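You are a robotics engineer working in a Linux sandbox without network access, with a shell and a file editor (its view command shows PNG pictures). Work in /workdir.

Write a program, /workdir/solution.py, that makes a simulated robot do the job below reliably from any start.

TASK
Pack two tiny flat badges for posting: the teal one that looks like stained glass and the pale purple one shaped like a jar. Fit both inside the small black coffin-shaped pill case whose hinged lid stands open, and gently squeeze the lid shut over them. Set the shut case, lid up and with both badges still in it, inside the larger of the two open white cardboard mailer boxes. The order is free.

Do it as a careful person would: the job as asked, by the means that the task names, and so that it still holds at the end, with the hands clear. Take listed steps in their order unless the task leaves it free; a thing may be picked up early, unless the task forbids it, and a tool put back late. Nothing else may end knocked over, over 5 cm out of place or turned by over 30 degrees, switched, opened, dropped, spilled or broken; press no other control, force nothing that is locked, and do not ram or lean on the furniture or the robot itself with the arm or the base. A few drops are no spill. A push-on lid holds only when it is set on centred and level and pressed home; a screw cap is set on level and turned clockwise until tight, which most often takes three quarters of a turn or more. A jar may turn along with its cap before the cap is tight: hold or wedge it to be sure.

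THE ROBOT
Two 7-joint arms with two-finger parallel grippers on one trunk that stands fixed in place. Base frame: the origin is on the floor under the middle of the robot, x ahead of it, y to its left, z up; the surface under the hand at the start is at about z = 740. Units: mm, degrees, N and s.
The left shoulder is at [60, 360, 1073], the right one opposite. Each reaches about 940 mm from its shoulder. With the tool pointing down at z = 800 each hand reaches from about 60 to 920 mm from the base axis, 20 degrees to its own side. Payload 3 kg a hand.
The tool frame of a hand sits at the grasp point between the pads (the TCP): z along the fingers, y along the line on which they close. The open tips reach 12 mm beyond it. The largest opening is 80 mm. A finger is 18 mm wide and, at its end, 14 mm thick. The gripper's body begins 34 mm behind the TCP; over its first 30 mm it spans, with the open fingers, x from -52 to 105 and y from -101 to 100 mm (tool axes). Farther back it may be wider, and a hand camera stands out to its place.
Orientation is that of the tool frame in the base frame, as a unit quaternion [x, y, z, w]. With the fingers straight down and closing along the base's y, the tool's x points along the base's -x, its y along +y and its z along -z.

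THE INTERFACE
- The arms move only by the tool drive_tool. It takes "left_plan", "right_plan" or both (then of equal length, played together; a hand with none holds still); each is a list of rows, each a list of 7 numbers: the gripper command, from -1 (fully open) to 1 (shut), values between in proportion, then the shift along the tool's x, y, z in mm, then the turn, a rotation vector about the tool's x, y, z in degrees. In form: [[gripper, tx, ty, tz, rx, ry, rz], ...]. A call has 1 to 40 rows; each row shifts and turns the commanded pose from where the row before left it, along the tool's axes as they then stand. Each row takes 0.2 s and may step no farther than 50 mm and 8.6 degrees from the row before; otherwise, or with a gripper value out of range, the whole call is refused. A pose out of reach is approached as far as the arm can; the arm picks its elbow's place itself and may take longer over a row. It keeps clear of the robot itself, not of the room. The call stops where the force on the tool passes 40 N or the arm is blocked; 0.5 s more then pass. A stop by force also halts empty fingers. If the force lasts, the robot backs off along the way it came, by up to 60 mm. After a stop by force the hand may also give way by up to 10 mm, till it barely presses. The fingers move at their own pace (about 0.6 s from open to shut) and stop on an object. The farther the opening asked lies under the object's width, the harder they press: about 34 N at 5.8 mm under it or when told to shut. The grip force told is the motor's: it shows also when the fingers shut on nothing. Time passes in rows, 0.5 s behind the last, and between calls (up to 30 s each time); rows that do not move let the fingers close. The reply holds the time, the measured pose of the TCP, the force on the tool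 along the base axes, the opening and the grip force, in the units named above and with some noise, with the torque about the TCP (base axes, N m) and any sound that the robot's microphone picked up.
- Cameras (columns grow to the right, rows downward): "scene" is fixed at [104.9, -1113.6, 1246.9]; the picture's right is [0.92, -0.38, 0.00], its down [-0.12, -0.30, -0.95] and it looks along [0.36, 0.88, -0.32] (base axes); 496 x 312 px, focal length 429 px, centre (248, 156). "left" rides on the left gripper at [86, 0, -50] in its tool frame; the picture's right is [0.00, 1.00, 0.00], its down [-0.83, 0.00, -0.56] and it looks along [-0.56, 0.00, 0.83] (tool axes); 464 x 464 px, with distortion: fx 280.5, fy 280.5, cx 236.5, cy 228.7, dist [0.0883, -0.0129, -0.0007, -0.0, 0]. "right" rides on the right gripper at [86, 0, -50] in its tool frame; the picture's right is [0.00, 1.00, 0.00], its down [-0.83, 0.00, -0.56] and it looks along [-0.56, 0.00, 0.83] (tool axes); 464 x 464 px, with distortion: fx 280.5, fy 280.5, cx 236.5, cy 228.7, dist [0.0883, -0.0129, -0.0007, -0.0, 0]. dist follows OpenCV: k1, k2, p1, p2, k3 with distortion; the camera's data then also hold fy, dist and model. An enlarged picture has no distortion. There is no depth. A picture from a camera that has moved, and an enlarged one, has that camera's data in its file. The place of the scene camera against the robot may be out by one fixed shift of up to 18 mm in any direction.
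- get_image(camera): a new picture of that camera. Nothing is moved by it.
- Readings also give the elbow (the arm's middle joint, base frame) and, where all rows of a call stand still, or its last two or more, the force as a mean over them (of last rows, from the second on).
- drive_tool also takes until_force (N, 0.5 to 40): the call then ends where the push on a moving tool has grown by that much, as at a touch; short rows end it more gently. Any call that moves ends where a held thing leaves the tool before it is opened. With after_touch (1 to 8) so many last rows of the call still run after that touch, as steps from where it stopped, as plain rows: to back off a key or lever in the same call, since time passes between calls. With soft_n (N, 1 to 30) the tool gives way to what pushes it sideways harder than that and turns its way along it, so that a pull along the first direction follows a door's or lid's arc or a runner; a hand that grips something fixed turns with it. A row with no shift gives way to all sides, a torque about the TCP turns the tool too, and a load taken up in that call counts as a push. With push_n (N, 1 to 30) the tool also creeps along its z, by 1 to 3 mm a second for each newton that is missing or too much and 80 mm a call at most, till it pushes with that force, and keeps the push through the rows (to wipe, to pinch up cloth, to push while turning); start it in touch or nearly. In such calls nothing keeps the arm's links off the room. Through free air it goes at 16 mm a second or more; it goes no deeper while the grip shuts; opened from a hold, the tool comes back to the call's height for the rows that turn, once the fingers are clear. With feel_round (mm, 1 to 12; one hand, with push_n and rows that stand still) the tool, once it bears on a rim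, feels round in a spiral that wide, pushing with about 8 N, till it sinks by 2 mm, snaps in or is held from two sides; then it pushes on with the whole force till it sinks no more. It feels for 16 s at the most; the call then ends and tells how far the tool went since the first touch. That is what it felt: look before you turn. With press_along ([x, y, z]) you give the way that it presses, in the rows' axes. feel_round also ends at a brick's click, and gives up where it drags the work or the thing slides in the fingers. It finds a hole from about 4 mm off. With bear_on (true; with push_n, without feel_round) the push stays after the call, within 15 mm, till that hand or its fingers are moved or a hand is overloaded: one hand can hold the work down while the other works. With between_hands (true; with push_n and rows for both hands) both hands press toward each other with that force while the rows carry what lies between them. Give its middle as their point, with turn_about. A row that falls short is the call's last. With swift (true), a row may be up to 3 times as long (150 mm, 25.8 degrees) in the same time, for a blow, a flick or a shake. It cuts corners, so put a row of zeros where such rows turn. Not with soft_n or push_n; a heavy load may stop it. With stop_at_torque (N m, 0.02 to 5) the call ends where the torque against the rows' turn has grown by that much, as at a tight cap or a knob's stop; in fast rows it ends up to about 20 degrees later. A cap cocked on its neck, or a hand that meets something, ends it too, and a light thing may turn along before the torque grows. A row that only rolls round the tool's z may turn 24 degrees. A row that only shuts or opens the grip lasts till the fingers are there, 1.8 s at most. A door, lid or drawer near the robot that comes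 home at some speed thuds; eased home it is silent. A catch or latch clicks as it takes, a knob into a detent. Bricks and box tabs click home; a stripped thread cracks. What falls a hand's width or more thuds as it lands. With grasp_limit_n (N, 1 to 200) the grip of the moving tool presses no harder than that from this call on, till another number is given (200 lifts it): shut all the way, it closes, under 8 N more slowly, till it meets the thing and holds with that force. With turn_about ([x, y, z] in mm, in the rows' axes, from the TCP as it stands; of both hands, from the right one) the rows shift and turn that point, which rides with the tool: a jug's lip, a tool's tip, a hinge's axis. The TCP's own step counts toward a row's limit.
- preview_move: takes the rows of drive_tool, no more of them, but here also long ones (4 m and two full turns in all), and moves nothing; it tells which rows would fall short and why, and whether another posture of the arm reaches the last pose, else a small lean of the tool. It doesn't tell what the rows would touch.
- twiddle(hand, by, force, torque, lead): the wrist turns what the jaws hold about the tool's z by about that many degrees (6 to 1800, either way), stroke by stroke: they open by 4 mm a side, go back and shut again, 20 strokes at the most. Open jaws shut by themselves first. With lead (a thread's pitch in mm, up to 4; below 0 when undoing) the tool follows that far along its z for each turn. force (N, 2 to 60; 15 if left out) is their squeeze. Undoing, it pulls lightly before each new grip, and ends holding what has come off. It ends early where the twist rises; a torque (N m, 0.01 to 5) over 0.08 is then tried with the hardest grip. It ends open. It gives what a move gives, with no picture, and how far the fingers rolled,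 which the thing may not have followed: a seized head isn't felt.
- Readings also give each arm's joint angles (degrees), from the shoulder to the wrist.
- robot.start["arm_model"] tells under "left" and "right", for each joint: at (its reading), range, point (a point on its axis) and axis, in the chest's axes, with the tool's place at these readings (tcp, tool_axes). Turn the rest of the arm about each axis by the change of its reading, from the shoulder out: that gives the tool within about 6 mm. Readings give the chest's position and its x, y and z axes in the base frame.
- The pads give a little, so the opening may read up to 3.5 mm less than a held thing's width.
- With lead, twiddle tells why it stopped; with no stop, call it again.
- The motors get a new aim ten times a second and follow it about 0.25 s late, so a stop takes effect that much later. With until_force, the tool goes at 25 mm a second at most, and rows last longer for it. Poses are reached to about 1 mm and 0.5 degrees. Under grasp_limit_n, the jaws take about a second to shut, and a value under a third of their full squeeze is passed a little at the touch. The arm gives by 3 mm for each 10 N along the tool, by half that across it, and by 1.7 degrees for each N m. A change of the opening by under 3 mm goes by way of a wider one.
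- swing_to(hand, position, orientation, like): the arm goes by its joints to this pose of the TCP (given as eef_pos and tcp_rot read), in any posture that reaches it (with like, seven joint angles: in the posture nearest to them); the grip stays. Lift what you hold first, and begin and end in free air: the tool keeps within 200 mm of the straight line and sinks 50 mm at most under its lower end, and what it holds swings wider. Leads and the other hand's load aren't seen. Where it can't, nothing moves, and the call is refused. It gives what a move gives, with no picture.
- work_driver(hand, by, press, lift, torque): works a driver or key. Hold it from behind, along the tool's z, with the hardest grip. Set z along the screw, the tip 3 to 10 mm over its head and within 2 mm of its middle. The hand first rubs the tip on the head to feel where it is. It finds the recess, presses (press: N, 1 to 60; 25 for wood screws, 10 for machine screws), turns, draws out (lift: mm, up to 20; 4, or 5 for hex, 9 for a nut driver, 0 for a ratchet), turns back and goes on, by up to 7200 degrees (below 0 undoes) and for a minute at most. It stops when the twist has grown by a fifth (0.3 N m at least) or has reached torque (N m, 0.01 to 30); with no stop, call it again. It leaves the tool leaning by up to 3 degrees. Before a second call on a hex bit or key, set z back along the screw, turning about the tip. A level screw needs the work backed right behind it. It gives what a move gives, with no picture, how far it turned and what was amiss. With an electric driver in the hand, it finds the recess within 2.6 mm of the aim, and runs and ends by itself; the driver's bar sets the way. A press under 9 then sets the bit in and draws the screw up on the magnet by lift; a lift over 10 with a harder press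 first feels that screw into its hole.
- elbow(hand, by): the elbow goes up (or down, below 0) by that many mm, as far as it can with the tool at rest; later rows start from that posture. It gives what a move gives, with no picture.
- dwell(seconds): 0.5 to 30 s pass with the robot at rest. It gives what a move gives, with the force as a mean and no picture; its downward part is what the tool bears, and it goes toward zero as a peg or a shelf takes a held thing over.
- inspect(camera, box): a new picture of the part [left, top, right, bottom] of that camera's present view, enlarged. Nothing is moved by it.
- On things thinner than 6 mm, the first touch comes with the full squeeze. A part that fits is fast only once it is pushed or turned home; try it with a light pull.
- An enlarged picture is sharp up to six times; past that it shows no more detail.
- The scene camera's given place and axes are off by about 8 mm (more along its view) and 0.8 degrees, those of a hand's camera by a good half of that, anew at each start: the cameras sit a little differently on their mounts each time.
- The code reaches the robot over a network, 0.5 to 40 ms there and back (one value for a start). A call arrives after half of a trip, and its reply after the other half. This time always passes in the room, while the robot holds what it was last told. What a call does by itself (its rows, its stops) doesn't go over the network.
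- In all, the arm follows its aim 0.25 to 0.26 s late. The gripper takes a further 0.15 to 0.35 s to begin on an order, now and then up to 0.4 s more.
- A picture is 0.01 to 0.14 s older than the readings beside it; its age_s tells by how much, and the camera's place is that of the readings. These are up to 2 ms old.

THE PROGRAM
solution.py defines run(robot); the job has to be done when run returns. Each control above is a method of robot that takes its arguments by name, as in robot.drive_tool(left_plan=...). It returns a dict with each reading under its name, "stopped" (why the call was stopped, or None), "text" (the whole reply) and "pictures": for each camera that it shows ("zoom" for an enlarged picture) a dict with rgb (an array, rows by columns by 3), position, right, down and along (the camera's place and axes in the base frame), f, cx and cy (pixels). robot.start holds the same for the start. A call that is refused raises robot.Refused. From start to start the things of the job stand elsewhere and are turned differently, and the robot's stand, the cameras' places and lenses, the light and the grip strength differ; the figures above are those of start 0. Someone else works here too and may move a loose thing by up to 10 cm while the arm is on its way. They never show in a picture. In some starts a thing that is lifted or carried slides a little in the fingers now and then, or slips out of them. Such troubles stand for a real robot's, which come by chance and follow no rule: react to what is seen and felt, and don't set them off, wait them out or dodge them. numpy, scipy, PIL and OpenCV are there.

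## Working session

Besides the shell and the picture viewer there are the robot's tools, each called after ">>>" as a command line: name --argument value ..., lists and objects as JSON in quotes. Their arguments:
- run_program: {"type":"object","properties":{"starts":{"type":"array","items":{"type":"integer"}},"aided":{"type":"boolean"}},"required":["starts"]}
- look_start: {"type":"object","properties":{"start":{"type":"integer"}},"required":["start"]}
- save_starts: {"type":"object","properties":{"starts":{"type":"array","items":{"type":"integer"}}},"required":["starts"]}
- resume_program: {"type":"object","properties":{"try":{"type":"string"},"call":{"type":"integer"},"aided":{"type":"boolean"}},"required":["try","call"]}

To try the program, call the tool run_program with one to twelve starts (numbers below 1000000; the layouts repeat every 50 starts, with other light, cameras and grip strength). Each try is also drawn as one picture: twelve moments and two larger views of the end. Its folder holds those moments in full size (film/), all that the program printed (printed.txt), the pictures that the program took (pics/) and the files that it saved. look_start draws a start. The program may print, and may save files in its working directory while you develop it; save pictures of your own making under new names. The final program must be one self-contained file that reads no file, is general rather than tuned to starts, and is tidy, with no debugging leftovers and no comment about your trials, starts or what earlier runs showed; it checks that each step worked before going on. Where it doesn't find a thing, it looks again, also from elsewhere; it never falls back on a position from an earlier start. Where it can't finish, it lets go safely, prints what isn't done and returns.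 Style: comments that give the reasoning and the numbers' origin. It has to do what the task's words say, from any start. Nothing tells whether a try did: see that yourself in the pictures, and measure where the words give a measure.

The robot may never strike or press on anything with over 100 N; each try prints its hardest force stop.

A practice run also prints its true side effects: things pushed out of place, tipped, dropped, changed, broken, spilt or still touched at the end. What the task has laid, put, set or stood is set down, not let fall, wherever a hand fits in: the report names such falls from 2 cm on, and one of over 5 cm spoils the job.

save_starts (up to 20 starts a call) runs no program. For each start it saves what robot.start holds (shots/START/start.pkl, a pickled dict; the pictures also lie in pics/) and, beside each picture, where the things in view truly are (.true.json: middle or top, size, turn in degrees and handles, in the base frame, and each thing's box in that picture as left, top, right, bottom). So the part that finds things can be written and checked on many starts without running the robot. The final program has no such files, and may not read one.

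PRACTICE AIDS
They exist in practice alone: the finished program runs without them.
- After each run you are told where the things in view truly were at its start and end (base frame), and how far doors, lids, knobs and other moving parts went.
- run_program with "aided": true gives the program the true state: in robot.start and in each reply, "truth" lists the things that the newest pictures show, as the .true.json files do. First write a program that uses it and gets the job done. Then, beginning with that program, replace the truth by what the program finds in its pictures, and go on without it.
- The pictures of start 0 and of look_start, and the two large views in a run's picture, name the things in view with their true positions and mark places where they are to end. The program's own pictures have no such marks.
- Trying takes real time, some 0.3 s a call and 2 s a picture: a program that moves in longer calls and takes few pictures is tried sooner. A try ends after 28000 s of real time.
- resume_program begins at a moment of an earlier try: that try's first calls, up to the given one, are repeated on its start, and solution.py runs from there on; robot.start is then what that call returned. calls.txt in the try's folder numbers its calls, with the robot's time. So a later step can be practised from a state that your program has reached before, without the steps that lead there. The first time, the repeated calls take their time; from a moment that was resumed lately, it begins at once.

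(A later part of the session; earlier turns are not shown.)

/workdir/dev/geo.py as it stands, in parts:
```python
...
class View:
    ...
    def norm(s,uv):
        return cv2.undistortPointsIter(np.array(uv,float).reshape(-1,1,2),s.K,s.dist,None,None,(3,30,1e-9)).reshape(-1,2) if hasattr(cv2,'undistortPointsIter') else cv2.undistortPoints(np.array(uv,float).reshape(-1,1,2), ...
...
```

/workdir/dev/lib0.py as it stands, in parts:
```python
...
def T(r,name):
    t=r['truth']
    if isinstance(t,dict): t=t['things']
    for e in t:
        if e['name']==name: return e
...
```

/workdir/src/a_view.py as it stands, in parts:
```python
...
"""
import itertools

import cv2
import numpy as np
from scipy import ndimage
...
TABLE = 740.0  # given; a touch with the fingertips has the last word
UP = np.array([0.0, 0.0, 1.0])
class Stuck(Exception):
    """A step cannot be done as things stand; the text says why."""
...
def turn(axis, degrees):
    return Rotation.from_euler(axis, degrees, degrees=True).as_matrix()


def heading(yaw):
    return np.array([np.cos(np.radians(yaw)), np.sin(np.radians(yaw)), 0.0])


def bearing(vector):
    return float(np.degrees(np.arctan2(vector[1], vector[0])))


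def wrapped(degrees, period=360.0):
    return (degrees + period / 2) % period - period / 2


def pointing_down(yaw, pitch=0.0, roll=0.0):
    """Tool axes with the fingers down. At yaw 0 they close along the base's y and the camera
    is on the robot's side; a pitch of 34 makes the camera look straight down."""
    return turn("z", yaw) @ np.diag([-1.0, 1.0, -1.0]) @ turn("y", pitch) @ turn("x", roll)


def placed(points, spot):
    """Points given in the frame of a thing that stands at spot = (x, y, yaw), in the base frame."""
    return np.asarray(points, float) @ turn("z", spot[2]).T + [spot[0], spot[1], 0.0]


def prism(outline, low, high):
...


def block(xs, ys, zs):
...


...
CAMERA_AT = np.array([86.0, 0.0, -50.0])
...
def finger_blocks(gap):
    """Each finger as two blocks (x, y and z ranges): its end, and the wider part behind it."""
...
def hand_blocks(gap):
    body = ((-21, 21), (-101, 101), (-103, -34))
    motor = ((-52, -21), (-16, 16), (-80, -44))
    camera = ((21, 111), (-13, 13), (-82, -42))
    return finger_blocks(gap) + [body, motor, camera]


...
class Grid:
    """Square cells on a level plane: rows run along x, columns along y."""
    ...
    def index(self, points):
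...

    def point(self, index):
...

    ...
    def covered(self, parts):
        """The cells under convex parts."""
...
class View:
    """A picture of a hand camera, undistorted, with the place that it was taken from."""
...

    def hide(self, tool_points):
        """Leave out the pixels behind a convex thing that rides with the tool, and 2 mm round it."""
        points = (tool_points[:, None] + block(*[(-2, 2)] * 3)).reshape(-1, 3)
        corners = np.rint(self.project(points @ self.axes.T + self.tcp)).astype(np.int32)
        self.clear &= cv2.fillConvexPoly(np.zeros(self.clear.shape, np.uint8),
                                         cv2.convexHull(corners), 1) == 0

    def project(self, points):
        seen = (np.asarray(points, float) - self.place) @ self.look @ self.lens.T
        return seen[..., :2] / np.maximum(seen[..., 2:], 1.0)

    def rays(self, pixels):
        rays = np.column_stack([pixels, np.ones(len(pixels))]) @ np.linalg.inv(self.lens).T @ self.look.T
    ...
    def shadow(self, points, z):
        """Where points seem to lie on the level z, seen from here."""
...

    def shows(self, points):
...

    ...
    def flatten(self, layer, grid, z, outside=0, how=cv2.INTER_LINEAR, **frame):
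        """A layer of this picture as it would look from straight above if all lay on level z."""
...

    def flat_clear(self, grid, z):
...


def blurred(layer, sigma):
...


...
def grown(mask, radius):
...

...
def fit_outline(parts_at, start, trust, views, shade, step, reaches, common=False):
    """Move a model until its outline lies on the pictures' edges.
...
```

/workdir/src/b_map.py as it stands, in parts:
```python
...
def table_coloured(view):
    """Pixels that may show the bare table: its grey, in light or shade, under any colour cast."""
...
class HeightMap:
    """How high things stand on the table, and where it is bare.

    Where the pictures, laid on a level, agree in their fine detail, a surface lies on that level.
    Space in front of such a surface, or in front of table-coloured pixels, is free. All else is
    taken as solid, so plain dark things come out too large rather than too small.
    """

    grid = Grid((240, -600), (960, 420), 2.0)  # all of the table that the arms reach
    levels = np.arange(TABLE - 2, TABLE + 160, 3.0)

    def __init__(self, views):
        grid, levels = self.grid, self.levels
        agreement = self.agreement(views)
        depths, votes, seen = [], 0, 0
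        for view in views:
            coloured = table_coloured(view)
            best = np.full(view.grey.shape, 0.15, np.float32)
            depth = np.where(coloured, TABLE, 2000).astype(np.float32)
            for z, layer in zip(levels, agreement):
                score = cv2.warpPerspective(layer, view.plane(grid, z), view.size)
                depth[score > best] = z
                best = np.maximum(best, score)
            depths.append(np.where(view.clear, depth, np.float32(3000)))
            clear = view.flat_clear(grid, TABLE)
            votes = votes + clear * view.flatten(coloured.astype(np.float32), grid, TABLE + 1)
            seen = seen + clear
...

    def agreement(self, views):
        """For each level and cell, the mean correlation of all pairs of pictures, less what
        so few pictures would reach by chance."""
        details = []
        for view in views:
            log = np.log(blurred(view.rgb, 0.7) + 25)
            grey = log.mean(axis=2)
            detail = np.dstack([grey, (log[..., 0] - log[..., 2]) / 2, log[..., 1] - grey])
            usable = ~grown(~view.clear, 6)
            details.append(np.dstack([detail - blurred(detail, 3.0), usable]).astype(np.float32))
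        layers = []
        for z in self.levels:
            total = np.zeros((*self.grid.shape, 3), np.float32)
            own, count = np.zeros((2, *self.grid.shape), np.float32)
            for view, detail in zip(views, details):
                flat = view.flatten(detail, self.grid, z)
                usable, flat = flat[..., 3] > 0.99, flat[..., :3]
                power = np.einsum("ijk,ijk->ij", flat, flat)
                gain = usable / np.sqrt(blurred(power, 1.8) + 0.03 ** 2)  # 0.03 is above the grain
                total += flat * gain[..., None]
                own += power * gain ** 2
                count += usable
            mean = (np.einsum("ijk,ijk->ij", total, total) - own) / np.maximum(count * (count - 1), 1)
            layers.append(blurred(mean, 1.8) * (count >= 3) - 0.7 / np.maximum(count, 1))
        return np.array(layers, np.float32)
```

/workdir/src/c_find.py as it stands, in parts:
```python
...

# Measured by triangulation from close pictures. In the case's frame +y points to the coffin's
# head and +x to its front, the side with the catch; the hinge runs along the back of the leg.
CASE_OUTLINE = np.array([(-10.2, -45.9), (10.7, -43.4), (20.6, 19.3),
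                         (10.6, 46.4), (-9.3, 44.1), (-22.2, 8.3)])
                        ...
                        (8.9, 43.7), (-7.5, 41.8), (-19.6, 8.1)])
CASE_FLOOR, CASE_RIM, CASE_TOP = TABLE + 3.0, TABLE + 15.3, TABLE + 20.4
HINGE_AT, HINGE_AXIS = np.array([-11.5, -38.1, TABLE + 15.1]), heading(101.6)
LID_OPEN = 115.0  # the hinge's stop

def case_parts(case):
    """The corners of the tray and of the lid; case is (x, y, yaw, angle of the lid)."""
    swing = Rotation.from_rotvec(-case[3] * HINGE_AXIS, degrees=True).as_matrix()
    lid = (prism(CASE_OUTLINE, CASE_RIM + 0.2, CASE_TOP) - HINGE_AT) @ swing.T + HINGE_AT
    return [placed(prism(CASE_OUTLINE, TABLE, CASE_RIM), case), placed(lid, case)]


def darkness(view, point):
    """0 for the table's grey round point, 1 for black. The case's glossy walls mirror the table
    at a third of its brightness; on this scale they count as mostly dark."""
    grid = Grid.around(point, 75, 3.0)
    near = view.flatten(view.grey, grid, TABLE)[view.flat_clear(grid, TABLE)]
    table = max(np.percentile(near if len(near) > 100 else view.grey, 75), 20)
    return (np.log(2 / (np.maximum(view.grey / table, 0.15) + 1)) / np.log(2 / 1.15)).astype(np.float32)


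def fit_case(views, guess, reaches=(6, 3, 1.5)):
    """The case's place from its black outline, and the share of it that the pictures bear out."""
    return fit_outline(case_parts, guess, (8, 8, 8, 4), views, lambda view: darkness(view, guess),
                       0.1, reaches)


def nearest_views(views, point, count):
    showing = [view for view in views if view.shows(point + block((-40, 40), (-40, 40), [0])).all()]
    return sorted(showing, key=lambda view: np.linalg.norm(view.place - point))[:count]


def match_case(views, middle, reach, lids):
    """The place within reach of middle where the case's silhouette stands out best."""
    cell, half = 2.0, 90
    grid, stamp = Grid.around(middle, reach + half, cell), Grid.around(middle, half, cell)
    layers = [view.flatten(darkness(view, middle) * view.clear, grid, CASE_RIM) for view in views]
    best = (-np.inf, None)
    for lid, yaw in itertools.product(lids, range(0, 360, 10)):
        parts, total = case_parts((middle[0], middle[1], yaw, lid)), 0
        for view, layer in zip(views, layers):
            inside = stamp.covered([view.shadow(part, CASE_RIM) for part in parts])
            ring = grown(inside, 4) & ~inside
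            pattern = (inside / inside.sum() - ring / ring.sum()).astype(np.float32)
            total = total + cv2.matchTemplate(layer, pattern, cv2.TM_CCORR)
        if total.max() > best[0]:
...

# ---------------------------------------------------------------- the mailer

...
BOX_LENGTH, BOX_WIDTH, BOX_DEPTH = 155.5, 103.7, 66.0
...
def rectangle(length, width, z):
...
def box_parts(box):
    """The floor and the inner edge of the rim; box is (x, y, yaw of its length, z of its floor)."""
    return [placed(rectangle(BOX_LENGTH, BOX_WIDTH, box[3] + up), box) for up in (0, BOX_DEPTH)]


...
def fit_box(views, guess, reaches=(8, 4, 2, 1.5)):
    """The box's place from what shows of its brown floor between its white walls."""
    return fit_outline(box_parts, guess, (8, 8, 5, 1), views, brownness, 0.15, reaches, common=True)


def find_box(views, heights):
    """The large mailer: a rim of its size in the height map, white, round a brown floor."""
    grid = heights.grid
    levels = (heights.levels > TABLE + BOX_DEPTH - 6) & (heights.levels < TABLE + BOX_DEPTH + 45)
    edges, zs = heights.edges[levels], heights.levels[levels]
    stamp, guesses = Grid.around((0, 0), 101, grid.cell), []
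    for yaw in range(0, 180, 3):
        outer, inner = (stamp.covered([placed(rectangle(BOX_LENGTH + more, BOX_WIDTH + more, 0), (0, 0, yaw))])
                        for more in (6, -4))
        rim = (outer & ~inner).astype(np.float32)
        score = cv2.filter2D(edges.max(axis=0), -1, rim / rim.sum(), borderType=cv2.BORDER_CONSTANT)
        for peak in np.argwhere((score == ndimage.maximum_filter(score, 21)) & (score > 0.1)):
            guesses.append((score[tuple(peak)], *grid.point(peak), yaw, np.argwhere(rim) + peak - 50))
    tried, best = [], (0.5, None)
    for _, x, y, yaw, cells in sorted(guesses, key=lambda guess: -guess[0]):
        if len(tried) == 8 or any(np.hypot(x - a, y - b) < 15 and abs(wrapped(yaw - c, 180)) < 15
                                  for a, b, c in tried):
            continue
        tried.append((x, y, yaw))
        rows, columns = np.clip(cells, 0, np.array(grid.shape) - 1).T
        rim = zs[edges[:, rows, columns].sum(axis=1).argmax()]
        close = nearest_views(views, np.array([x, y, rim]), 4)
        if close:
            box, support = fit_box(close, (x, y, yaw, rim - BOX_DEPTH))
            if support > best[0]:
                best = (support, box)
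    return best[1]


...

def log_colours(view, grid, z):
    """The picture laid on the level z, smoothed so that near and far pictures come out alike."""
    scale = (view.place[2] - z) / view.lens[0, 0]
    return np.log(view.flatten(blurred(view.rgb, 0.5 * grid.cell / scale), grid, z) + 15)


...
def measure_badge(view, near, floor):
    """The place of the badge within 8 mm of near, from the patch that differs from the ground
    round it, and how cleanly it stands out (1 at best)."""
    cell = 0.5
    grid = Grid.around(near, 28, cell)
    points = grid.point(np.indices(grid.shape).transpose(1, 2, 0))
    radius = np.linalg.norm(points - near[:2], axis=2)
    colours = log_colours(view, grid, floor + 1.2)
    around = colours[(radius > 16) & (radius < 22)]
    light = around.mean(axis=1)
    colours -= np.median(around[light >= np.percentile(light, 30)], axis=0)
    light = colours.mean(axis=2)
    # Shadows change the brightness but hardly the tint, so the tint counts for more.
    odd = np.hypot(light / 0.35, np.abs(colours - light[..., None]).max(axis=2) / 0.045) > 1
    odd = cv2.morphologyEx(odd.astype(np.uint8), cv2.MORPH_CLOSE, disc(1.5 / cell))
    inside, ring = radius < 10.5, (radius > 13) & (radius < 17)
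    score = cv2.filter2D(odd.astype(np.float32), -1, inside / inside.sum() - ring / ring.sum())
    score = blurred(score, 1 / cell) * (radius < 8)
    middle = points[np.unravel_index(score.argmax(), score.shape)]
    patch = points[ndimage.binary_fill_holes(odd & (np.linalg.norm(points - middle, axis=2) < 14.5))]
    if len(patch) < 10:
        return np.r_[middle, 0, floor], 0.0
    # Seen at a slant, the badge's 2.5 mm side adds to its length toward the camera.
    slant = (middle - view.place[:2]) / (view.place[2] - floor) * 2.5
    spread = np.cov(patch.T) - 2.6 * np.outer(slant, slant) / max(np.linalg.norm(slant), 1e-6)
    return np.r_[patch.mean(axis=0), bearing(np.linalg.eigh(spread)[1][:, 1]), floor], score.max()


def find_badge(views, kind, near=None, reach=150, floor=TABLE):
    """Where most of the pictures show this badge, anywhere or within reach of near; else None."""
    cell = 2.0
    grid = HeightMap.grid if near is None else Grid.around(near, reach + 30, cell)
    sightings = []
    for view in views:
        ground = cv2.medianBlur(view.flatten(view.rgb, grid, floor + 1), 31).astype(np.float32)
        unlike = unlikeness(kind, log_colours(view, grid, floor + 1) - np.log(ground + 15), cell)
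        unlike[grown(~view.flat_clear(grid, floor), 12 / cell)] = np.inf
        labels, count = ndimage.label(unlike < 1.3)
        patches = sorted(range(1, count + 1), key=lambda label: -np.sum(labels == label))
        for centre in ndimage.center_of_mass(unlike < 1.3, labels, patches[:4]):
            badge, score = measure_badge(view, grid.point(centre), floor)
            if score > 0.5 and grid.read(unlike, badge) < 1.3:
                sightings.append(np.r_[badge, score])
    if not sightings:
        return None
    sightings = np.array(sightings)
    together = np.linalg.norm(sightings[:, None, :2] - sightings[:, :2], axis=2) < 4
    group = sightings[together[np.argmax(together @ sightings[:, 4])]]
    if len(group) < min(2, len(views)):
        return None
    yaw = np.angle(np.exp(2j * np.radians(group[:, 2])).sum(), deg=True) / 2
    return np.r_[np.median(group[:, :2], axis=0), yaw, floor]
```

```bash
cd /workdir && grep -h '^raw' runs/006*/printed.txt | sed 's/left_eef.*right_eef/ right_eef/; s/right_joint.*chest axes[^|]*//' | cut -c1-420; grep -h dwell runs/006*/printed.txt | head -24
```

```text
raw {'until_force': 2} time_s: 14.2 |  right_eef_pos: [461.6, -345.2, 752.3] | right_tcp_rot: [-0.258, 0.966, -0.002, -0.001] | right_ft_force: [-0.9, 0.1, -0.2] | right_torque: [0.0, 0.03, -0.01] | right_finger_gap: 40.2 | right_grasp_force: 0.0 | | stopped in row 8 (right hand): the force on the tool changed by as much as was asked; the commanded pose now lies on the row's line, as far along as the tool got
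raw {'grasp_limit_n': 10} time_s: 18.6 |  right_eef_pos: [461.4, -345.6, 752.5] | right_tcp_rot: [-0.258, 0.966, 0.0, 0.001] | right_ft_force: [0.3, -0.3, 0.6] | right_mean force: [-0.18, 0.05, 0.09] | right_torque: [-0.04, -0.04, 0.03] | right_finger_gap: 18.6 | right_grasp_force: 7.8 | 
raw {'until_force': 2} time_s: 40.1 |  right_eef_pos: [564.1, 127.6, 755.9] | right_tcp_rot: [0.052, 0.999, -0.001, 0.0] | right_ft_force: [-0.9, -0.1, 0.6] | right_torque: [0.02, 0.0, 0.01] | right_finger_gap: 18.5 | right_grasp_force: 7.9 | | stopped in row 12 (right hand): the force on the tool changed by as much as was asked; the commanded pose now lies on the row's line, as far along as the tool got
raw {} time_s: 42.3 |  right_eef_pos: [564.1, 127.8, 756.1] | right_tcp_rot: [0.052, 0.999, -0.001, 0.0] | right_ft_force: [-0.2, 1.0, -0.2] | right_mean force: [0.03, 0.06, 0.0] | right_torque: [0.02, 0.02, 0.0] | right_finger_gap: 22.4 | right_grasp_force: 0.0 | 
raw {'until_force': 3} time_s: 61.6 |  right_eef_pos: [562.2, 135.4, 763.6] | right_tcp_rot: [-0.05, 0.999, 0.0, 0.0] | right_ft_force: [-0.7, 0.8, -0.1] | right_torque: [0.02, -0.08, -0.01] | right_finger_gap: 0.0 | right_grasp_force: 10.8 | 
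raw {'until_force': 5} time_s: 65.2 |  right_eef_pos: [562.9, 135.9, 759.0] | right_tcp_rot: [-0.05, 0.999, 0.0, 0.0] | right_ft_force: [-0.5, -0.4, -0.2] | right_torque: [0.04, -0.02, 0.0] | right_finger_gap: 0.0 | right_grasp_force: 10.6 | 
   dwell [460.9, -343.6, 898.9] [-0.258, 0.966, 0.002, 0.0] [-0.2, -0.2, -0.4] 40.2 0.0
   dwell [463.0, -345.3, 900.3] [-0.258, 0.966, -0.002, -0.002] [-0.5, -1.1, 0.5] 40.2 0.1
   dwell [461.8, -346.2, 830.8] [-0.262, 0.965, 0.001, 0.001] [0.2, -0.1, 0.8] 40.2 0.1
   dwell [462.3, -344.5, 830.3] [-0.258, 0.966, 0.001, 0.002] [0.5, -0.7, -0.5] 40.2 0.0
   dwell [463.0, -345.3, 761.7] [-0.258, 0.966, -0.002, -0.001] [-0.6, 0.3, -0.7] 40.2 0.1
   dwell [462.2, -344.9, 758.7] [-0.258, 0.966, -0.002, -0.001] [0.3, 0.0, -0.3] 40.2 0.0
   dwell [461.6, -345.2, 752.3] [-0.258, 0.966, -0.002, -0.001] [0.3, 0.0, -0.4] 40.2 0.1
   dwell [461.6, -345.2, 752.3] [-0.258, 0.966, -0.002, -0.001] [-0.4, 0.5, -0.4] 40.2 0.1
   dwell [461.4, -345.6, 752.5] [-0.258, 0.966, 0.0, 0.001] [0.0, -0.7, -0.3] 18.6 7.4
   dwell [460.6, -346.4, 782.8] [-0.258, 0.966, 0.0, 0.001] [-0.5, 0.1, -0.1] 18.6 7.3
   dwell [459.6, -342.8, 903.1] [-0.259, 0.966, -0.001, -0.002] [-0.2, 0.7, 0.1] 18.6 7.4
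   dwell [564.9, 128.9, 828.2] [0.054, 0.999, 0.002, -0.002] [0.7, 0.4, 0.7] 18.5 7.5
   dwell [564.4, 128.2, 830.0] [0.05, 0.999, 0.001, 0.002] [0.1, 0.7, 0.7] 18.5 7.8
   dwell [563.4, 128.3, 775.0] [0.052, 0.999, -0.001, 0.0] [0.3, 0.1, -0.5] 18.5 7.5
   dwell [564.3, 127.7, 775.1] [0.052, 0.999, -0.001, 0.0] [-0.6, -0.7, 0.9] 18.5 7.7
   dwell [564.1, 127.8, 756.1] [0.052, 0.999, -0.001, 0.0] [-0.8, 0.6, -0.7] 18.5 7.9
   dwell [564.1, 127.8, 756.1] [0.052, 0.999, -0.001, 0.0] [-0.3, -0.1, -0.6] 22.4 0.2
   dwell [563.8, 127.2, 829.7] [0.052, 0.999, -0.001, 0.0] [-0.9, 0.2, 0.2] 22.4 0.1
   dwell [562.2, 135.4, 763.6] [-0.05, 0.999, 0.0, 0.0] [-0.3, 0.1, 0.7] 0.0 10.6
   dwell [562.9, 135.8, 758.9] [-0.05, 0.999, 0.0, 0.0] [-0.2, 0.5, -0.2] 0.0 9.8
   dwell [564.4, 128.6, 830.3] [-0.045, 0.999, 0.0, 0.001] [0.0, -0.3, -0.9] 80.1 0.1
```

```bash
cd /workdir && cp solution.py dev/old_survey.py && cat > solution.py <<'E'
import numpy as np
from scipy.spatial.transform import Rotation as Rot
np.set_printoptions(suppress=True,precision=2)
def down(yaw=0,pitch=0):
    return Rot.from_euler('z',yaw,degrees=True).as_matrix()@np.diag([-1.,1,-1])@Rot.from_euler('y',pitch,degrees=True).as_matrix()
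def rows(p,R,p1,R1,g,step=45,ang=8):
    w=Rot.from_matrix(R.T@R1).as_rotvec()
    n=int(max(1,np.ceil(np.linalg.norm(p1-p)/step),np.ceil(np.degrees(np.linalg.norm(w))/ang)))
    return [[g]+list(map(float,(R@Rot.from_rotvec(w*i/n).as_matrix()).T@(p1-p)/n))+list(map(float,np.degrees(w)/n)) for i in range(n)]
def run(robot):
    h='right'
    def pose(r): return np.array(r[h+'_eef_pos'],float), Rot.from_quat(r[h+'_tcp_rot']).as_matrix()
    p,R=pose(robot.start); rng=np.random.default_rng(0)
    for mode in ('commanded','measured'):
        for k in range(5):
            p1=np.array([rng.uniform(350,650),rng.uniform(-450,0),rng.uniform(950,1050)]); R1=down(rng.uniform(-30,100))
            out=[]
            for d,step in ((0,45),(0,45),(-20,10),(-10,1)):
                p1=p1+[0,0,d]
                r=robot.drive_tool(right_plan=rows(p,R,p1,R1,-1,step)+[[-1,0,0,0,0,0,0]]*2)
                m,M=pose(r); out.append(f'{m-p1} {np.degrees(Rot.from_matrix(M.T@R1).magnitude()):.2f}')
                p,R=(p1,R1) if mode=='commanded' else (m,M)
            print(mode[0],*out,sep=' | ')
E
```

```text
(no output)
```

>>> run_program --starts '[0]' --aided true

```text
start 0: the program ran to its end; ended at 79 s after 40 calls; force stops 0; side effects: none; picture: runs/009_start0/film.png
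truly, at the start (base frame, mm): stained glass badge middle [462.0, -345.0, 741.0], turned -150.0 degrees; hinged pill case middle [564.0, 122.0, 748.0], turned 1.0 degrees; pill case lid middle [533.0, 121.0, 772.0], turned to 115.0 degrees (shut 0.0, open 115.0); large white mailer box top [700.0, -161.0, 762.0], turned -132.0 degrees; right dust flap of the large white mailer box middle [637.0, -227.0, 844.0], turned to 125.0 degrees (shut 0.0, open 200.0); plush bat middle [677.0, 236.0, 793.0]; sealed tube of pins middle [586.0, 267.0, 756.0], turned -65.0 degrees; skeleton leg middle [542.0, 336.0, 753.0], turned to 9.3 degrees (shut -45.0, open 45.0); jointed skeleton toy middle [601.0, 375.0, 774.0], turned -90.0 degrees; skeleton arm middle [600.0, 325.0, 753.0], turned to 0.8 degrees (shut -45.0, open 45.0); skeleton leg middle [538.0, 361.0, 754.0], turned to -15.0 degrees (shut -45.0, open 45.0); string doll middle [608.0, 235.0, 752.0], turned -90.0 degrees; pen button middle [479.0, 247.0, 746.0], slid to -0.0 (shut 0.0, open 5.0); zombie charm middle [487.0, 314.0, 741.0], turned -90.0 degrees; skull charm middle [471.0, 285.0, 743.0], turned -90.0 degrees; rag doll charm middle [492.0, 353.0, 747.0], turned -90.0 degrees
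truly, at the end (base frame, mm): stained glass badge middle [462.0, -345.0, 741.0], turned -150.0 degrees; hinged pill case middle [564.0, 122.0, 748.0], turned 1.0 degrees; pill case lid middle [533.0, 121.0, 772.0], turned to 115.0 degrees (shut 0.0, open 115.0); tuck of the large white mailer box middle [578.0, -50.0, 806.0], turned to 86.0 degrees (shut 0.0, open 90.0); lid of the large white mailer box middle [622.0, -90.0, 817.0], turned to 192.4 degrees (shut 0.0, open 205.0); steel rod middle [549.0, -2.0, 744.0], turned -90.0 degrees; right dust flap of the large white mailer box middle [637.0, -227.0, 844.0], turned to 125.0 degrees (shut 0.0, open 200.0); plush bat middle [677.0, 236.0, 793.0]; heart box lid middle [370.0, 81.0, 786.0], turned -90.0 degrees; sealed tube of pins middle [586.0, 267.0, 756.0], turned -65.0 degrees; skeleton leg middle [542.0, 336.0, 753.0], turned to 9.3 degrees (shut -45.0, open 45.0); jointed skeleton toy middle [601.0, 375.0, 774.0], turned -90.0 degrees; skeleton arm middle [600.0, 325.0, 753.0], turned to 0.8 degrees (shut -45.0, open 45.0); skeleton leg middle [538.0, 361.0, 754.0], turned to -15.0 degrees (shut -45.0, open 45.0); string doll middle [608.0, 235.0, 752.0], turned -90.0 degrees; pen button middle [479.0, 247.0, 746.0], slid to -0.0 (shut 0.0, open 5.0)
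truly, parts that move: pill case lid turns from 0 (shut) to 115 (open) degrees: 115 at the start, 115 to 115 on the way, 115 at the end; right dust flap of the large white mailer box turns from 0 (shut) to 200 (open) degrees: 125 at the start, 125 to 125 on the way, 125 at the end; skeleton leg turns from -45 (shut) to 45 (open) degrees: 9.3 at the start, 9.3 to 9.3 on the way, 9.3 at the end; skeleton arm turns from -45 (shut) to 45 (open) degrees: 0.8 at the start, 0.8 to 0.8 on the way, 0.8 at the end; skeleton leg turns from -45 (shut) to 45 (open) degrees: -15 at the start, -15 to -15 on the way, -15 at the end; pen button slides from 0 (shut) to 5 (open) mm: -0 at the start, -0 to -0 on the way, -0 at the end; right dust flap of the brown mailer box turns from 0 (shut) to 200 (open) degrees: 96 at the start, 96 to 96 on the way, 96 at the end; tuck of the brown mailer box turns from 0 (shut) to 90 (open) degrees: 78 at the start, 78 to 78 on the way, 78 at the end
c | [-1.69  1.2   0.5 ] 0.20 | [-1.19  1.2   0.7 ] 0.17 | [-0.99  0.5   0.1 ] 0.17 | [ 0.01 -0.    0.1 ] 0.17
c | [ 1.22 -0.74 -0.16] 0.25 | [ 1.22 -0.74 -0.36] 0.26 | [ 0.92  0.26 -1.56] 0.26 | [0.02 0.86 0.04] 0.26
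c | [-0.19  0.22 -0.19] 0.15 | [-0.09  0.12 -0.19] 0.15 | [-0.29  0.62  0.01] 0.15 | [0.51 0.52 0.11] 0.10
c | [-2.32 -0.31 -1.97] 0.26 | [-2.32 -0.11 -1.87] 0.26 | [-1.02  0.49 -1.47] 0.26 | [-0.02  0.09 -0.87] 0.26
c | [ 0.25  0.44 -1.27] 0.23 | [ 0.15  0.34 -1.27] 0.26 | [-0.35  1.24 -0.97] 0.26 | [-0.15  1.44 -1.57] 0.26
m | [ 0.3   1.97 -1.06] 0.17 | [ 0.1  -1.23  0.64] 0.17 | [ 0.6  -0.43 -0.56] 0.20 | [-1.5  -0.13  0.94] 0.35
m | [0.08 1.85 1.38] 0.47 | [-0.02 -0.35 -0.62] 0.12 | [ 0.18 -0.75 -1.42] 0.12 | [-0.22 -1.25  0.28] 0.12
m | [ 0.64 -0.41  0.56] 0.43 | [ 0.44  1.09 -0.54] 0.36 | [-1.06  0.19  0.76] 0.31 | [ 1.24 -0.51 -0.74] 0.31
m | [ 0.27  0.03 -0.14] 0.40 | [ 0.47  0.03 -0.14] 0.42 | [-0.93  0.03 -0.14] 0.35 | [-0.23 -0.17 -0.74] 0.43
m | [-1.25  0.63  0.6 ] 0.33 | [ 0.85 -0.57  0.7 ] 0.47 | [ 0.05  0.73 -0.6 ] 0.14 | [ 0.25 -0.77 -0.5 ] 0.14
```

```bash
cd /workdir && cp -r src tmp/src_ctx2 && python - <<'E'
import re
def sub(f,a,b,n=1):
    s=open(f).read(); assert s.count(a)>=1,(f,a); open(f,'w').write(s.replace(a,b) if n==0 else s.replace(a,b,n))
A,B,C='src/a_view.py','src/b_map.py','src/c_find.py'
sub(A,'''    """Points given in the frame of a thing that stands at spot = (x, y, yaw), in the base frame."""
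    return np.asarray(points, float) @ turn("z", spot[2]).T + [spot[0], spot[1], 0.0]
''','''    """Points of a thing's own frame in the base frame. A spot begins (x, y, z of its foot, yaw)."""
    return np.asarray(points, float) @ turn("z", spot[3]).T + spot[:3]
''')
sub(A,'''    camera = ((21, 111), (-13, 13), (-82, -42))
    return finger_blocks(gap) + [body, motor, camera]
''','''    stalk = ((21, 73), (-13, 13), (-100, -65))
    camera = ((73, 111), (-13, 13), (-82, -47))
    return finger_blocks(gap) + [body, motor, stalk, camera]
''')
sub(A,'''    def hide(self, tool_points):
        """Leave out the pixels behind a convex thing that rides with the tool, and 2 mm round it."""
        points = (tool_points[:, None] + block(*[(-2, 2)] * 3)).reshape(-1, 3)
        corners = np.rint(self.project(points @ self.axes.T + self.tcp)).astype(np.int32)
        self.clear &= cv2.fillConvexPoly(np.zeros(self.clear.shape, np.uint8),
                                         cv2.convexHull(corners), 1) == 0
''','''    def hide(self, tool_points):
        """Leave out the pixels behind a convex thing that rides with the tool."""
        self.clear &= ~self.silhouette([tool_points @ self.axes.T + self.tcp])

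    def silhouette(self, parts):
        """The pixels that show convex parts, and 2 mm round them."""
        mask = np.zeros(self.clear.shape, np.uint8)
        for part in parts:
            corners = self.project((part[:, None] + block(*[(-2, 2)] * 3)).reshape(-1, 3))
            cv2.fillConvexPoly(mask, cv2.convexHull(np.rint(corners).astype(np.int32)), 1)
        return mask > 0
''')
sub(B,'''    taken as solid, so plain dark things come out too large rather than too small.
''','''    taken as solid, so plain dark things come out too large rather than too small.
    The parts named as loose are looked through: they are going to be moved.
''')
sub(B,'''    def __init__(self, views):
        grid, levels = self.grid, self.levels
        agreement = self.agreement(views)
        depths, votes, seen = [], 0, 0
        for view in views:
            coloured = table_coloured(view)
            best = np.full(view.grey.shape, 0.15, np.float32)
''','''    def __init__(self, views, loose):
        grid, levels = self.grid, self.levels
        agreement = self.agreement(views, loose)
        depths, votes, seen = [], 0, 0
        for view in views:
            through = view.silhouette(loose)
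            coloured = table_coloured(view) | through
            best = np.where(through, 1, 0.15).astype(np.float32)
''')
sub(B,'def agreement(self, views):','def agreement(self, views, loose):')
sub(B,'usable = ~grown(~view.clear, 6)','usable = ~grown(~view.clear | view.silhouette(loose), 6)')
sub(C,'''CASE_FLOOR, CASE_RIM, CASE_TOP = TABLE + 3.0, TABLE + 15.3, TABLE + 20.4
HINGE_AT, HINGE_AXIS = np.array([-11.5, -38.1, TABLE + 15.1]), heading(101.6)''','''CASE_FLOOR, CASE_RIM, CASE_TOP = 3.0, 15.3, 20.4
HINGE_AT, HINGE_AXIS = np.array([-11.5, -38.1, 15.1]), heading(101.6)''')
s=open(C).read()
a=s.index('def case_parts'); b=s.index('# ---------------------------------------------------------------- the mailer')
s=s[:a]+'''def case_parts(case):
    """The corners of the tray and of the lid; case is (x, y, z, yaw, angle of the lid)."""
    swing = Rotation.from_rotvec(-case[4] * HINGE_AXIS, degrees=True).as_matrix()
    lid = (prism(CASE_OUTLINE, CASE_RIM + 0.2, CASE_TOP) - HINGE_AT) @ swing.T + HINGE_AT
    return [placed(prism(CASE_OUTLINE, 0, CASE_RIM), case), placed(lid, case)]


def darkness(view, point):
    """0 for the ground's grey round point, 1 for black. The case's glossy walls mirror the table
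    at a third of its brightness; on this scale they count as mostly dark."""
    grid = Grid.around(point, 75, 3.0)
    near = view.flatten(view.grey, grid, point[2])[view.flat_clear(grid, point[2])]
    ground = max(np.percentile(near if len(near) > 100 else view.grey, 75), 20)
    return (np.log(2 / (np.maximum(view.grey / ground, 0.15) + 1)) / np.log(2 / 1.15)).astype(np.float32)


def fit_case(views, guess, reaches=(6, 3, 1.5)):
    """The case's place from its black outline, and the share of it that the pictures bear out."""
    return fit_outline(case_parts, guess, (8, 8, 0.01, 8, 4), views,
                       lambda view: darkness(view, guess), 0.1, reaches)


def nearest_views(views, point, count):
    showing = [view for view in views if view.shows(point + block((-40, 40), (-40, 40), [0])).all()]
    return sorted(showing, key=lambda view: np.linalg.norm(view.place - point))[:count]


def match_case(views, middle, reach, lids):
    """The place within reach of middle where the case's silhouette stands out best."""
    cell, half, rim = 2.0, 90, middle[2] + CASE_RIM
    grid, stamp = Grid.around(middle, reach + half, cell), Grid.around(middle, half, cell)
    layers = [view.flatten(darkness(view, middle) * view.clear, grid, rim) for view in views]
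    best = (-np.inf, None)
    for lid, yaw in itertools.product(lids, range(0, 360, 10)):
        parts, total = case_parts(np.r_[middle, yaw, lid]), 0
        for view, layer in zip(views, layers):
            inside = stamp.covered([view.shadow(part, rim) for part in parts])
            ring = grown(inside, 4) & ~inside
            pattern = (inside / inside.sum() - ring / ring.sum()).astype(np.float32)
            total = total + cv2.matchTemplate(layer, pattern, cv2.TM_CCORR)
        if total.max() > best[0]:
            shift = np.array(np.unravel_index(total.argmax(), total.shape)) * cell - reach
            best = (total.max(), np.r_[middle[:2] + shift, middle[2], yaw, lid])
    return best[1]


def find_case(views, lids, near=None, floor=TABLE):
    """The case anywhere in these pictures, or within 120 mm of near; None if it is not there."""
    grid = HeightMap.grid if near is None else Grid.around(near, 120, 2.0)
    total, count = 0, 0
    for view in views:
        clear = view.flat_clear(grid, floor + CASE_RIM)
        layer = -np.log(view.grey + 20)
        total = total + clear * view.flatten(layer - np.median(layer[view.clear]), grid, floor + CASE_RIM)
        count = count + clear
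    dark = total / np.maximum(count, 1)
    # A dark patch some 50 mm across, with lighter surroundings.
    patch = (blurred(dark, 6) - blurred(dark, 20)) * (count >= min(3, len(views)))
    peaks = np.argwhere((patch == ndimage.maximum_filter(patch, 25)) & (patch > 0.1))
    best = (0.6, None)
    for peak in sorted(peaks, key=lambda p: -patch[tuple(p)])[:8]:
        middle = np.r_[grid.point(peak), floor]
        close = nearest_views(views, middle, 4)
        if close:
            case, support = fit_case(close, match_case(close, middle, 44, lids), (9, 5, 3, 1.5))
            if support > best[0]:
                best = (support, case)
    return best[1]


'''+s[b:]
open(C,'w').write(s)
sub(C,'''    """The floor and the inner edge of the rim; box is (x, y, yaw of its length, z of its floor)."""
    return [placed(rectangle(BOX_LENGTH, BOX_WIDTH, box[3] + up), box) for up in (0, BOX_DEPTH)]''','''    """The floor and the inner edge of the rim; box is (x, y, z of its floor, yaw of its length)."""
    return [placed(rectangle(BOX_LENGTH, BOX_WIDTH, up), box) for up in (0, BOX_DEPTH)]''')
sub(C,'(8, 8, 5, 1)','(8, 8, 1, 5)')
sub(C,'(0, 0, yaw))])','(0, 0, 0, yaw))])')
sub(C,'(x, y, yaw, rim - BOX_DEPTH)','(x, y, rim - BOX_DEPTH, yaw)')
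sub(C,'np.r_[middle, 0, floor]','np.r_[middle, floor, 0]')
sub(C,'np.r_[patch.mean(axis=0), bearing(np.linalg.eigh(spread)[1][:, 1]), floor]','np.r_[patch.mean(axis=0), floor, bearing(np.linalg.eigh(spread)[1][:, 1])]')
sub(C,'group[:, 2]','group[:, 3]')
sub(C,'np.r_[np.median(group[:, :2], axis=0), yaw, floor]','np.r_[np.median(group[:, :3], axis=0), yaw]')
sub(C,'''def log_colours''','''def badge_parts(badge):
    return [placed(block((-12, 12), (-9.5, 9.5), (0, 3)), badge)]


def log_colours''')
E
cat > src/d_plan.py <<'E'


# ---------------------------------------------------------------- poses and room


@dataclass(frozen=True)
class Pose:
    """A pose of a hand: its TCP, the angles of pointing_down, and the fingers' opening."""

    tcp: np.ndarray
    yaw: float = 0.0
    pitch: float = 0.0
    roll: float = 0.0
    gap: float = 80.0

    @cached_property
    def axes(self):
        return pointing_down(self.yaw, self.pitch, self.roll)

    def points(self, tool_points):
        return tool_points @ self.axes.T + self.tcp

    def at(self, spot):
        """This pose, which is given in a thing's own frame, when the thing stands at spot."""
        return replace(self, tcp=placed(self.tcp, spot), yaw=self.yaw + spot[3])

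    def raised(self, by):
        return replace(self, tcp=self.tcp + by * UP)

    def at_height(self, z):
        return self.raised(z - self.tcp[2])

    def mixed(self, other, share):
        """The pose that share of the way to other, with other's opening."""
        return Pose(*[(1 - share) * getattr(self, key) + share * getattr(other, key)
                      for key in ("tcp", "yaw", "pitch", "roll")], other.gap)

    def steps(self, goal, length):
        """Poses on the straight way to goal, at most length and 8 degrees (a row's limit) apart."""
        swing = sum(abs(getattr(goal, key) - getattr(self, key)) for key in ("yaw", "pitch", "roll"))
        count = max(1, int(np.ceil(max(np.linalg.norm(goal.tcp - self.tcp) / length, swing / 8))))
        return [self.mixed(goal, (k + 1) / count) for k in range(count)]


def filled(ranges):
    """Points all through a block, 8 mm apart across and 18 along the fingers."""
    return block(*[np.linspace(a, b, int(np.ceil(abs(b - a) / pitch)) + 1)
                   for (a, b), pitch in zip(ranges, (8, 8, 18))])


@lru_cache(maxsize=None)
def hand_points(gap):
    return np.vstack([filled(ranges) for ranges in hand_blocks(gap)])


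class Room:
    """For each level of a height map, how far it is sideways to the nearest thing that high."""

    def __init__(self, heights, parts):
        self.grid, top = heights.grid, heights.top.copy()
        self.bare = heights.bare & ~self.grid.covered(parts)
        for part in parts:
            top = np.maximum(top, self.grid.covered([part]) * max(part[:, 2].max(), TABLE + 9))
        # The map is good to 3 mm in height. What is under 7 mm high is print, shadow or as flat.
        self.free = np.array([self.distance(top <= max(z - 3, TABLE + 7)) for z in heights.levels]
                             + [np.full(top.shape, 100)], np.uint8)
        self.levels = heights.levels
        self.table = self.distance(self.bare)

    def distance(self, free):
        return np.minimum(cv2.distanceTransform(free.astype(np.uint8), cv2.DIST_L2, 5) * self.grid.cell, 100)

    def around(self, points):
        """The least room beside these points."""
        level = np.clip(np.searchsorted(self.levels, points[:, 2]) - 1, 0, None)
        level[points[:, 2] > self.levels[-1] + 6] = -1
        rows, columns = np.clip(np.rint(self.grid.index(points)).astype(int), 0,
                                np.array(self.grid.shape) - 1).T
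        return float(self.free[level, rows, columns].min())

    def clearance(self, *poses):
        return min(self.around(pose.points(hand_points(round(pose.gap)))) for pose in poses)

    def on_table(self, points):
        """How far these points lie inside the bare table."""
        return float(self.grid.read(self.table, points).min())
E
cat > src/e_hand.py <<'E'


# ---------------------------------------------------------------- the hands

# Where each camera looks the table over from, at z = 1090: x, y, and the tool's yaw and pitch.
# The spots lie about 100 mm apart and out of line, so that edges of any direction show parallax.
SURVEY = {
    "left": ((330, 200, -20, 15), (420, 90, 0, 25), (340, -30, -20, 12), (480, -20, 20, 18),
             (520, 130, 0, 25), (620, 70, 0, 22), (740, 60, -110, 28), (740, 210, -90, 25),
             (620, 230, -70, 25), (500, 280, -50, 20)),
    "right": ((330, -400, 20, 15), (420, -290, 0, 25), (340, -150, 25, 12), (450, -50, 45, 18),
              (540, -130, 0, 25), (560, -270, -20, 18), (660, -160, 10, 18), (760, -130, 110, 25),
              (780, -300, 95, 25), (650, -400, 60, 22), (500, -450, 30, 20)),
}
# From the arm's model: the last joint's axis lies 207 mm behind the TCP, the wrist 88 mm beside
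# it, and the wrist gets at most 719 mm from the shoulder.
WRIST_BEHIND, WRIST_BESIDE, ARM_LENGTH = 207.0, 88.0, 719.0


class Hand:
    """One arm with its gripper and its camera."""

    def __init__(self, robot, name):
        self.robot, self.name = robot, name
        self.side = 1 if name == "left" else -1
        self.shoulder = np.add(robot.start["chest position"], robot.start["arm_model"][name]["point"][0])
        self.rest = Pose(np.array([420.0, 480.0 * self.side, 1080.0]))
        self.mount = np.zeros(6)
        self.load = None  # the name of what the fingers are shut on
        self.load_shape = None  # its corners in the tool frame
        self.read(robot.start)
        self.aim = self.pose

    def read(self, reply):
        axes = Rotation.from_quat(reply[f"{self.name}_tcp_rot"]).as_matrix()
        yaw, pitch, roll = Rotation.from_matrix(axes @ np.diag([-1, 1, -1])).as_euler("ZYX", degrees=True)
        self.pose = self.unwound(Pose(np.array(reply[f"{self.name}_eef_pos"], float), yaw, pitch, -roll,
                                      reply[f"{self.name}_finger_gap"]))

    def easy_yaw(self, point):
        """The tool's yaw with the last joint in the middle of its range of 164 degrees each way."""
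        return bearing(point - self.shoulder) - 45 * self.side

    def unwound(self, pose):
        middle = self.easy_yaw(pose.tcp)
        return replace(pose, yaw=middle + wrapped(pose.yaw - middle))

    def spare_reach(self, pose):
        """How many mm the arm has to spare at pose; below 0 also if the last joint lacks range."""
        if abs(wrapped(pose.yaw - self.easy_yaw(pose.tcp))) > 142:
            return -100.0
        along = pose.axes[:, 2]
        back = self.shoulder - pose.tcp + WRIST_BEHIND * along
        return ARM_LENGTH - np.hypot(back @ along, np.linalg.norm(np.cross(back, along)) - WRIST_BESIDE)

    def reaches(self, *poses):
        return min(self.spare_reach(pose) for pose in poses) > 10

    def drive(self, *goals, step=45.0, **options):
        """Move straight through the goals, step mm a row, and come to rest. Gives the reply."""
        rows, last = [], self.aim
        for goal in goals:
            grip = 1.0 if self.load else float(np.clip(1 - goal.gap / 40, -1, 1))
            for pose in last.steps(self.unwound(goal), step):
                spin = Rotation.from_matrix(last.axes.T @ pose.axes).as_rotvec(degrees=True)
                rows.append([grip, *map(float, last.axes.T @ (pose.tcp - last.tcp)), *map(float, spin)])
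                last = pose
            rows.append([grip] + [0.0] * 6)  # the arm follows a row late and would cut the corner
        for first in range(0, len(rows), 40):
            reply = self.robot.drive_tool(**{f"{self.name}_plan": rows[first:first + 40]}, **options)
            if reply["stopped"]:
                break
        self.read(reply)
        # Rows count from the commanded pose, which the readings miss by a millimetre either way.
        arrived = np.linalg.norm(self.pose.tcp - last.tcp) < 4 and abs(self.pose.yaw - last.yaw) < 2
        self.aim = self.pose.mixed(last, 0.6 if arrived and not reply["stopped"] else 0)
        if not arrived and not (reply["stopped"] and "until_force" in options):
            raise Stuck(f"the {self.name} hand did not get to {last.tcp.round()}: {reply['stopped']}")
        return reply

    def look(self):
        picture = self.robot.get_image(camera=self.name)["pictures"][self.name]
        view = View(picture, self.mount, self.pose.tcp, self.pose.axes, self.pose.gap)
        if self.load:
            view.hide(self.load_shape)
        return view

    def survey(self, shift):
        """Pictures from this hand's survey spots, all moved by shift."""
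        views = []
        for x, y, yaw, pitch in SURVEY[self.name]:
            tcp = np.array([x, y, 1090.0]) + shift - pointing_down(yaw, pitch) @ CAMERA_AT
            self.drive(Pose(tcp, yaw, pitch))
            views.append(self.look())
        self.drive(self.rest)
        return views
E
python - <<'E'
s=open('/workdir/src/a_view.py').read()
s=s.replace('import itertools\n','import itertools\nfrom dataclasses import dataclass, replace\nfrom functools import cached_property, lru_cache\n')
open('/workdir/src/a_view.py','w').write(s)
E
cat > dev/survey_job.py <<'E'

import pickle
class Spy:
    def __init__(s,robot): s.r=robot; s.start=robot.start; s.pics=[]
    def get_image(s,**k):
        r=s.r.get_image(**k); s.pics.append(r); return r
    def __getattr__(s,n): return getattr(s.r,n)
def run(robot):
    robot=Spy(robot); L,R=Hand(robot,'left'),Hand(robot,'right'); out={'start':robot.start}
    R.drive(R.rest)
    for h in (L,R):
        robot.pics=[]; V=h.survey(np.zeros(3)); out[h.name]=robot.pics
    pickle.dump(out,open('survey.pkl','wb'))
E
cat src/*.py dev/survey_job.py > solution.py; python -c "import solution"
```

```text
(no output)
```

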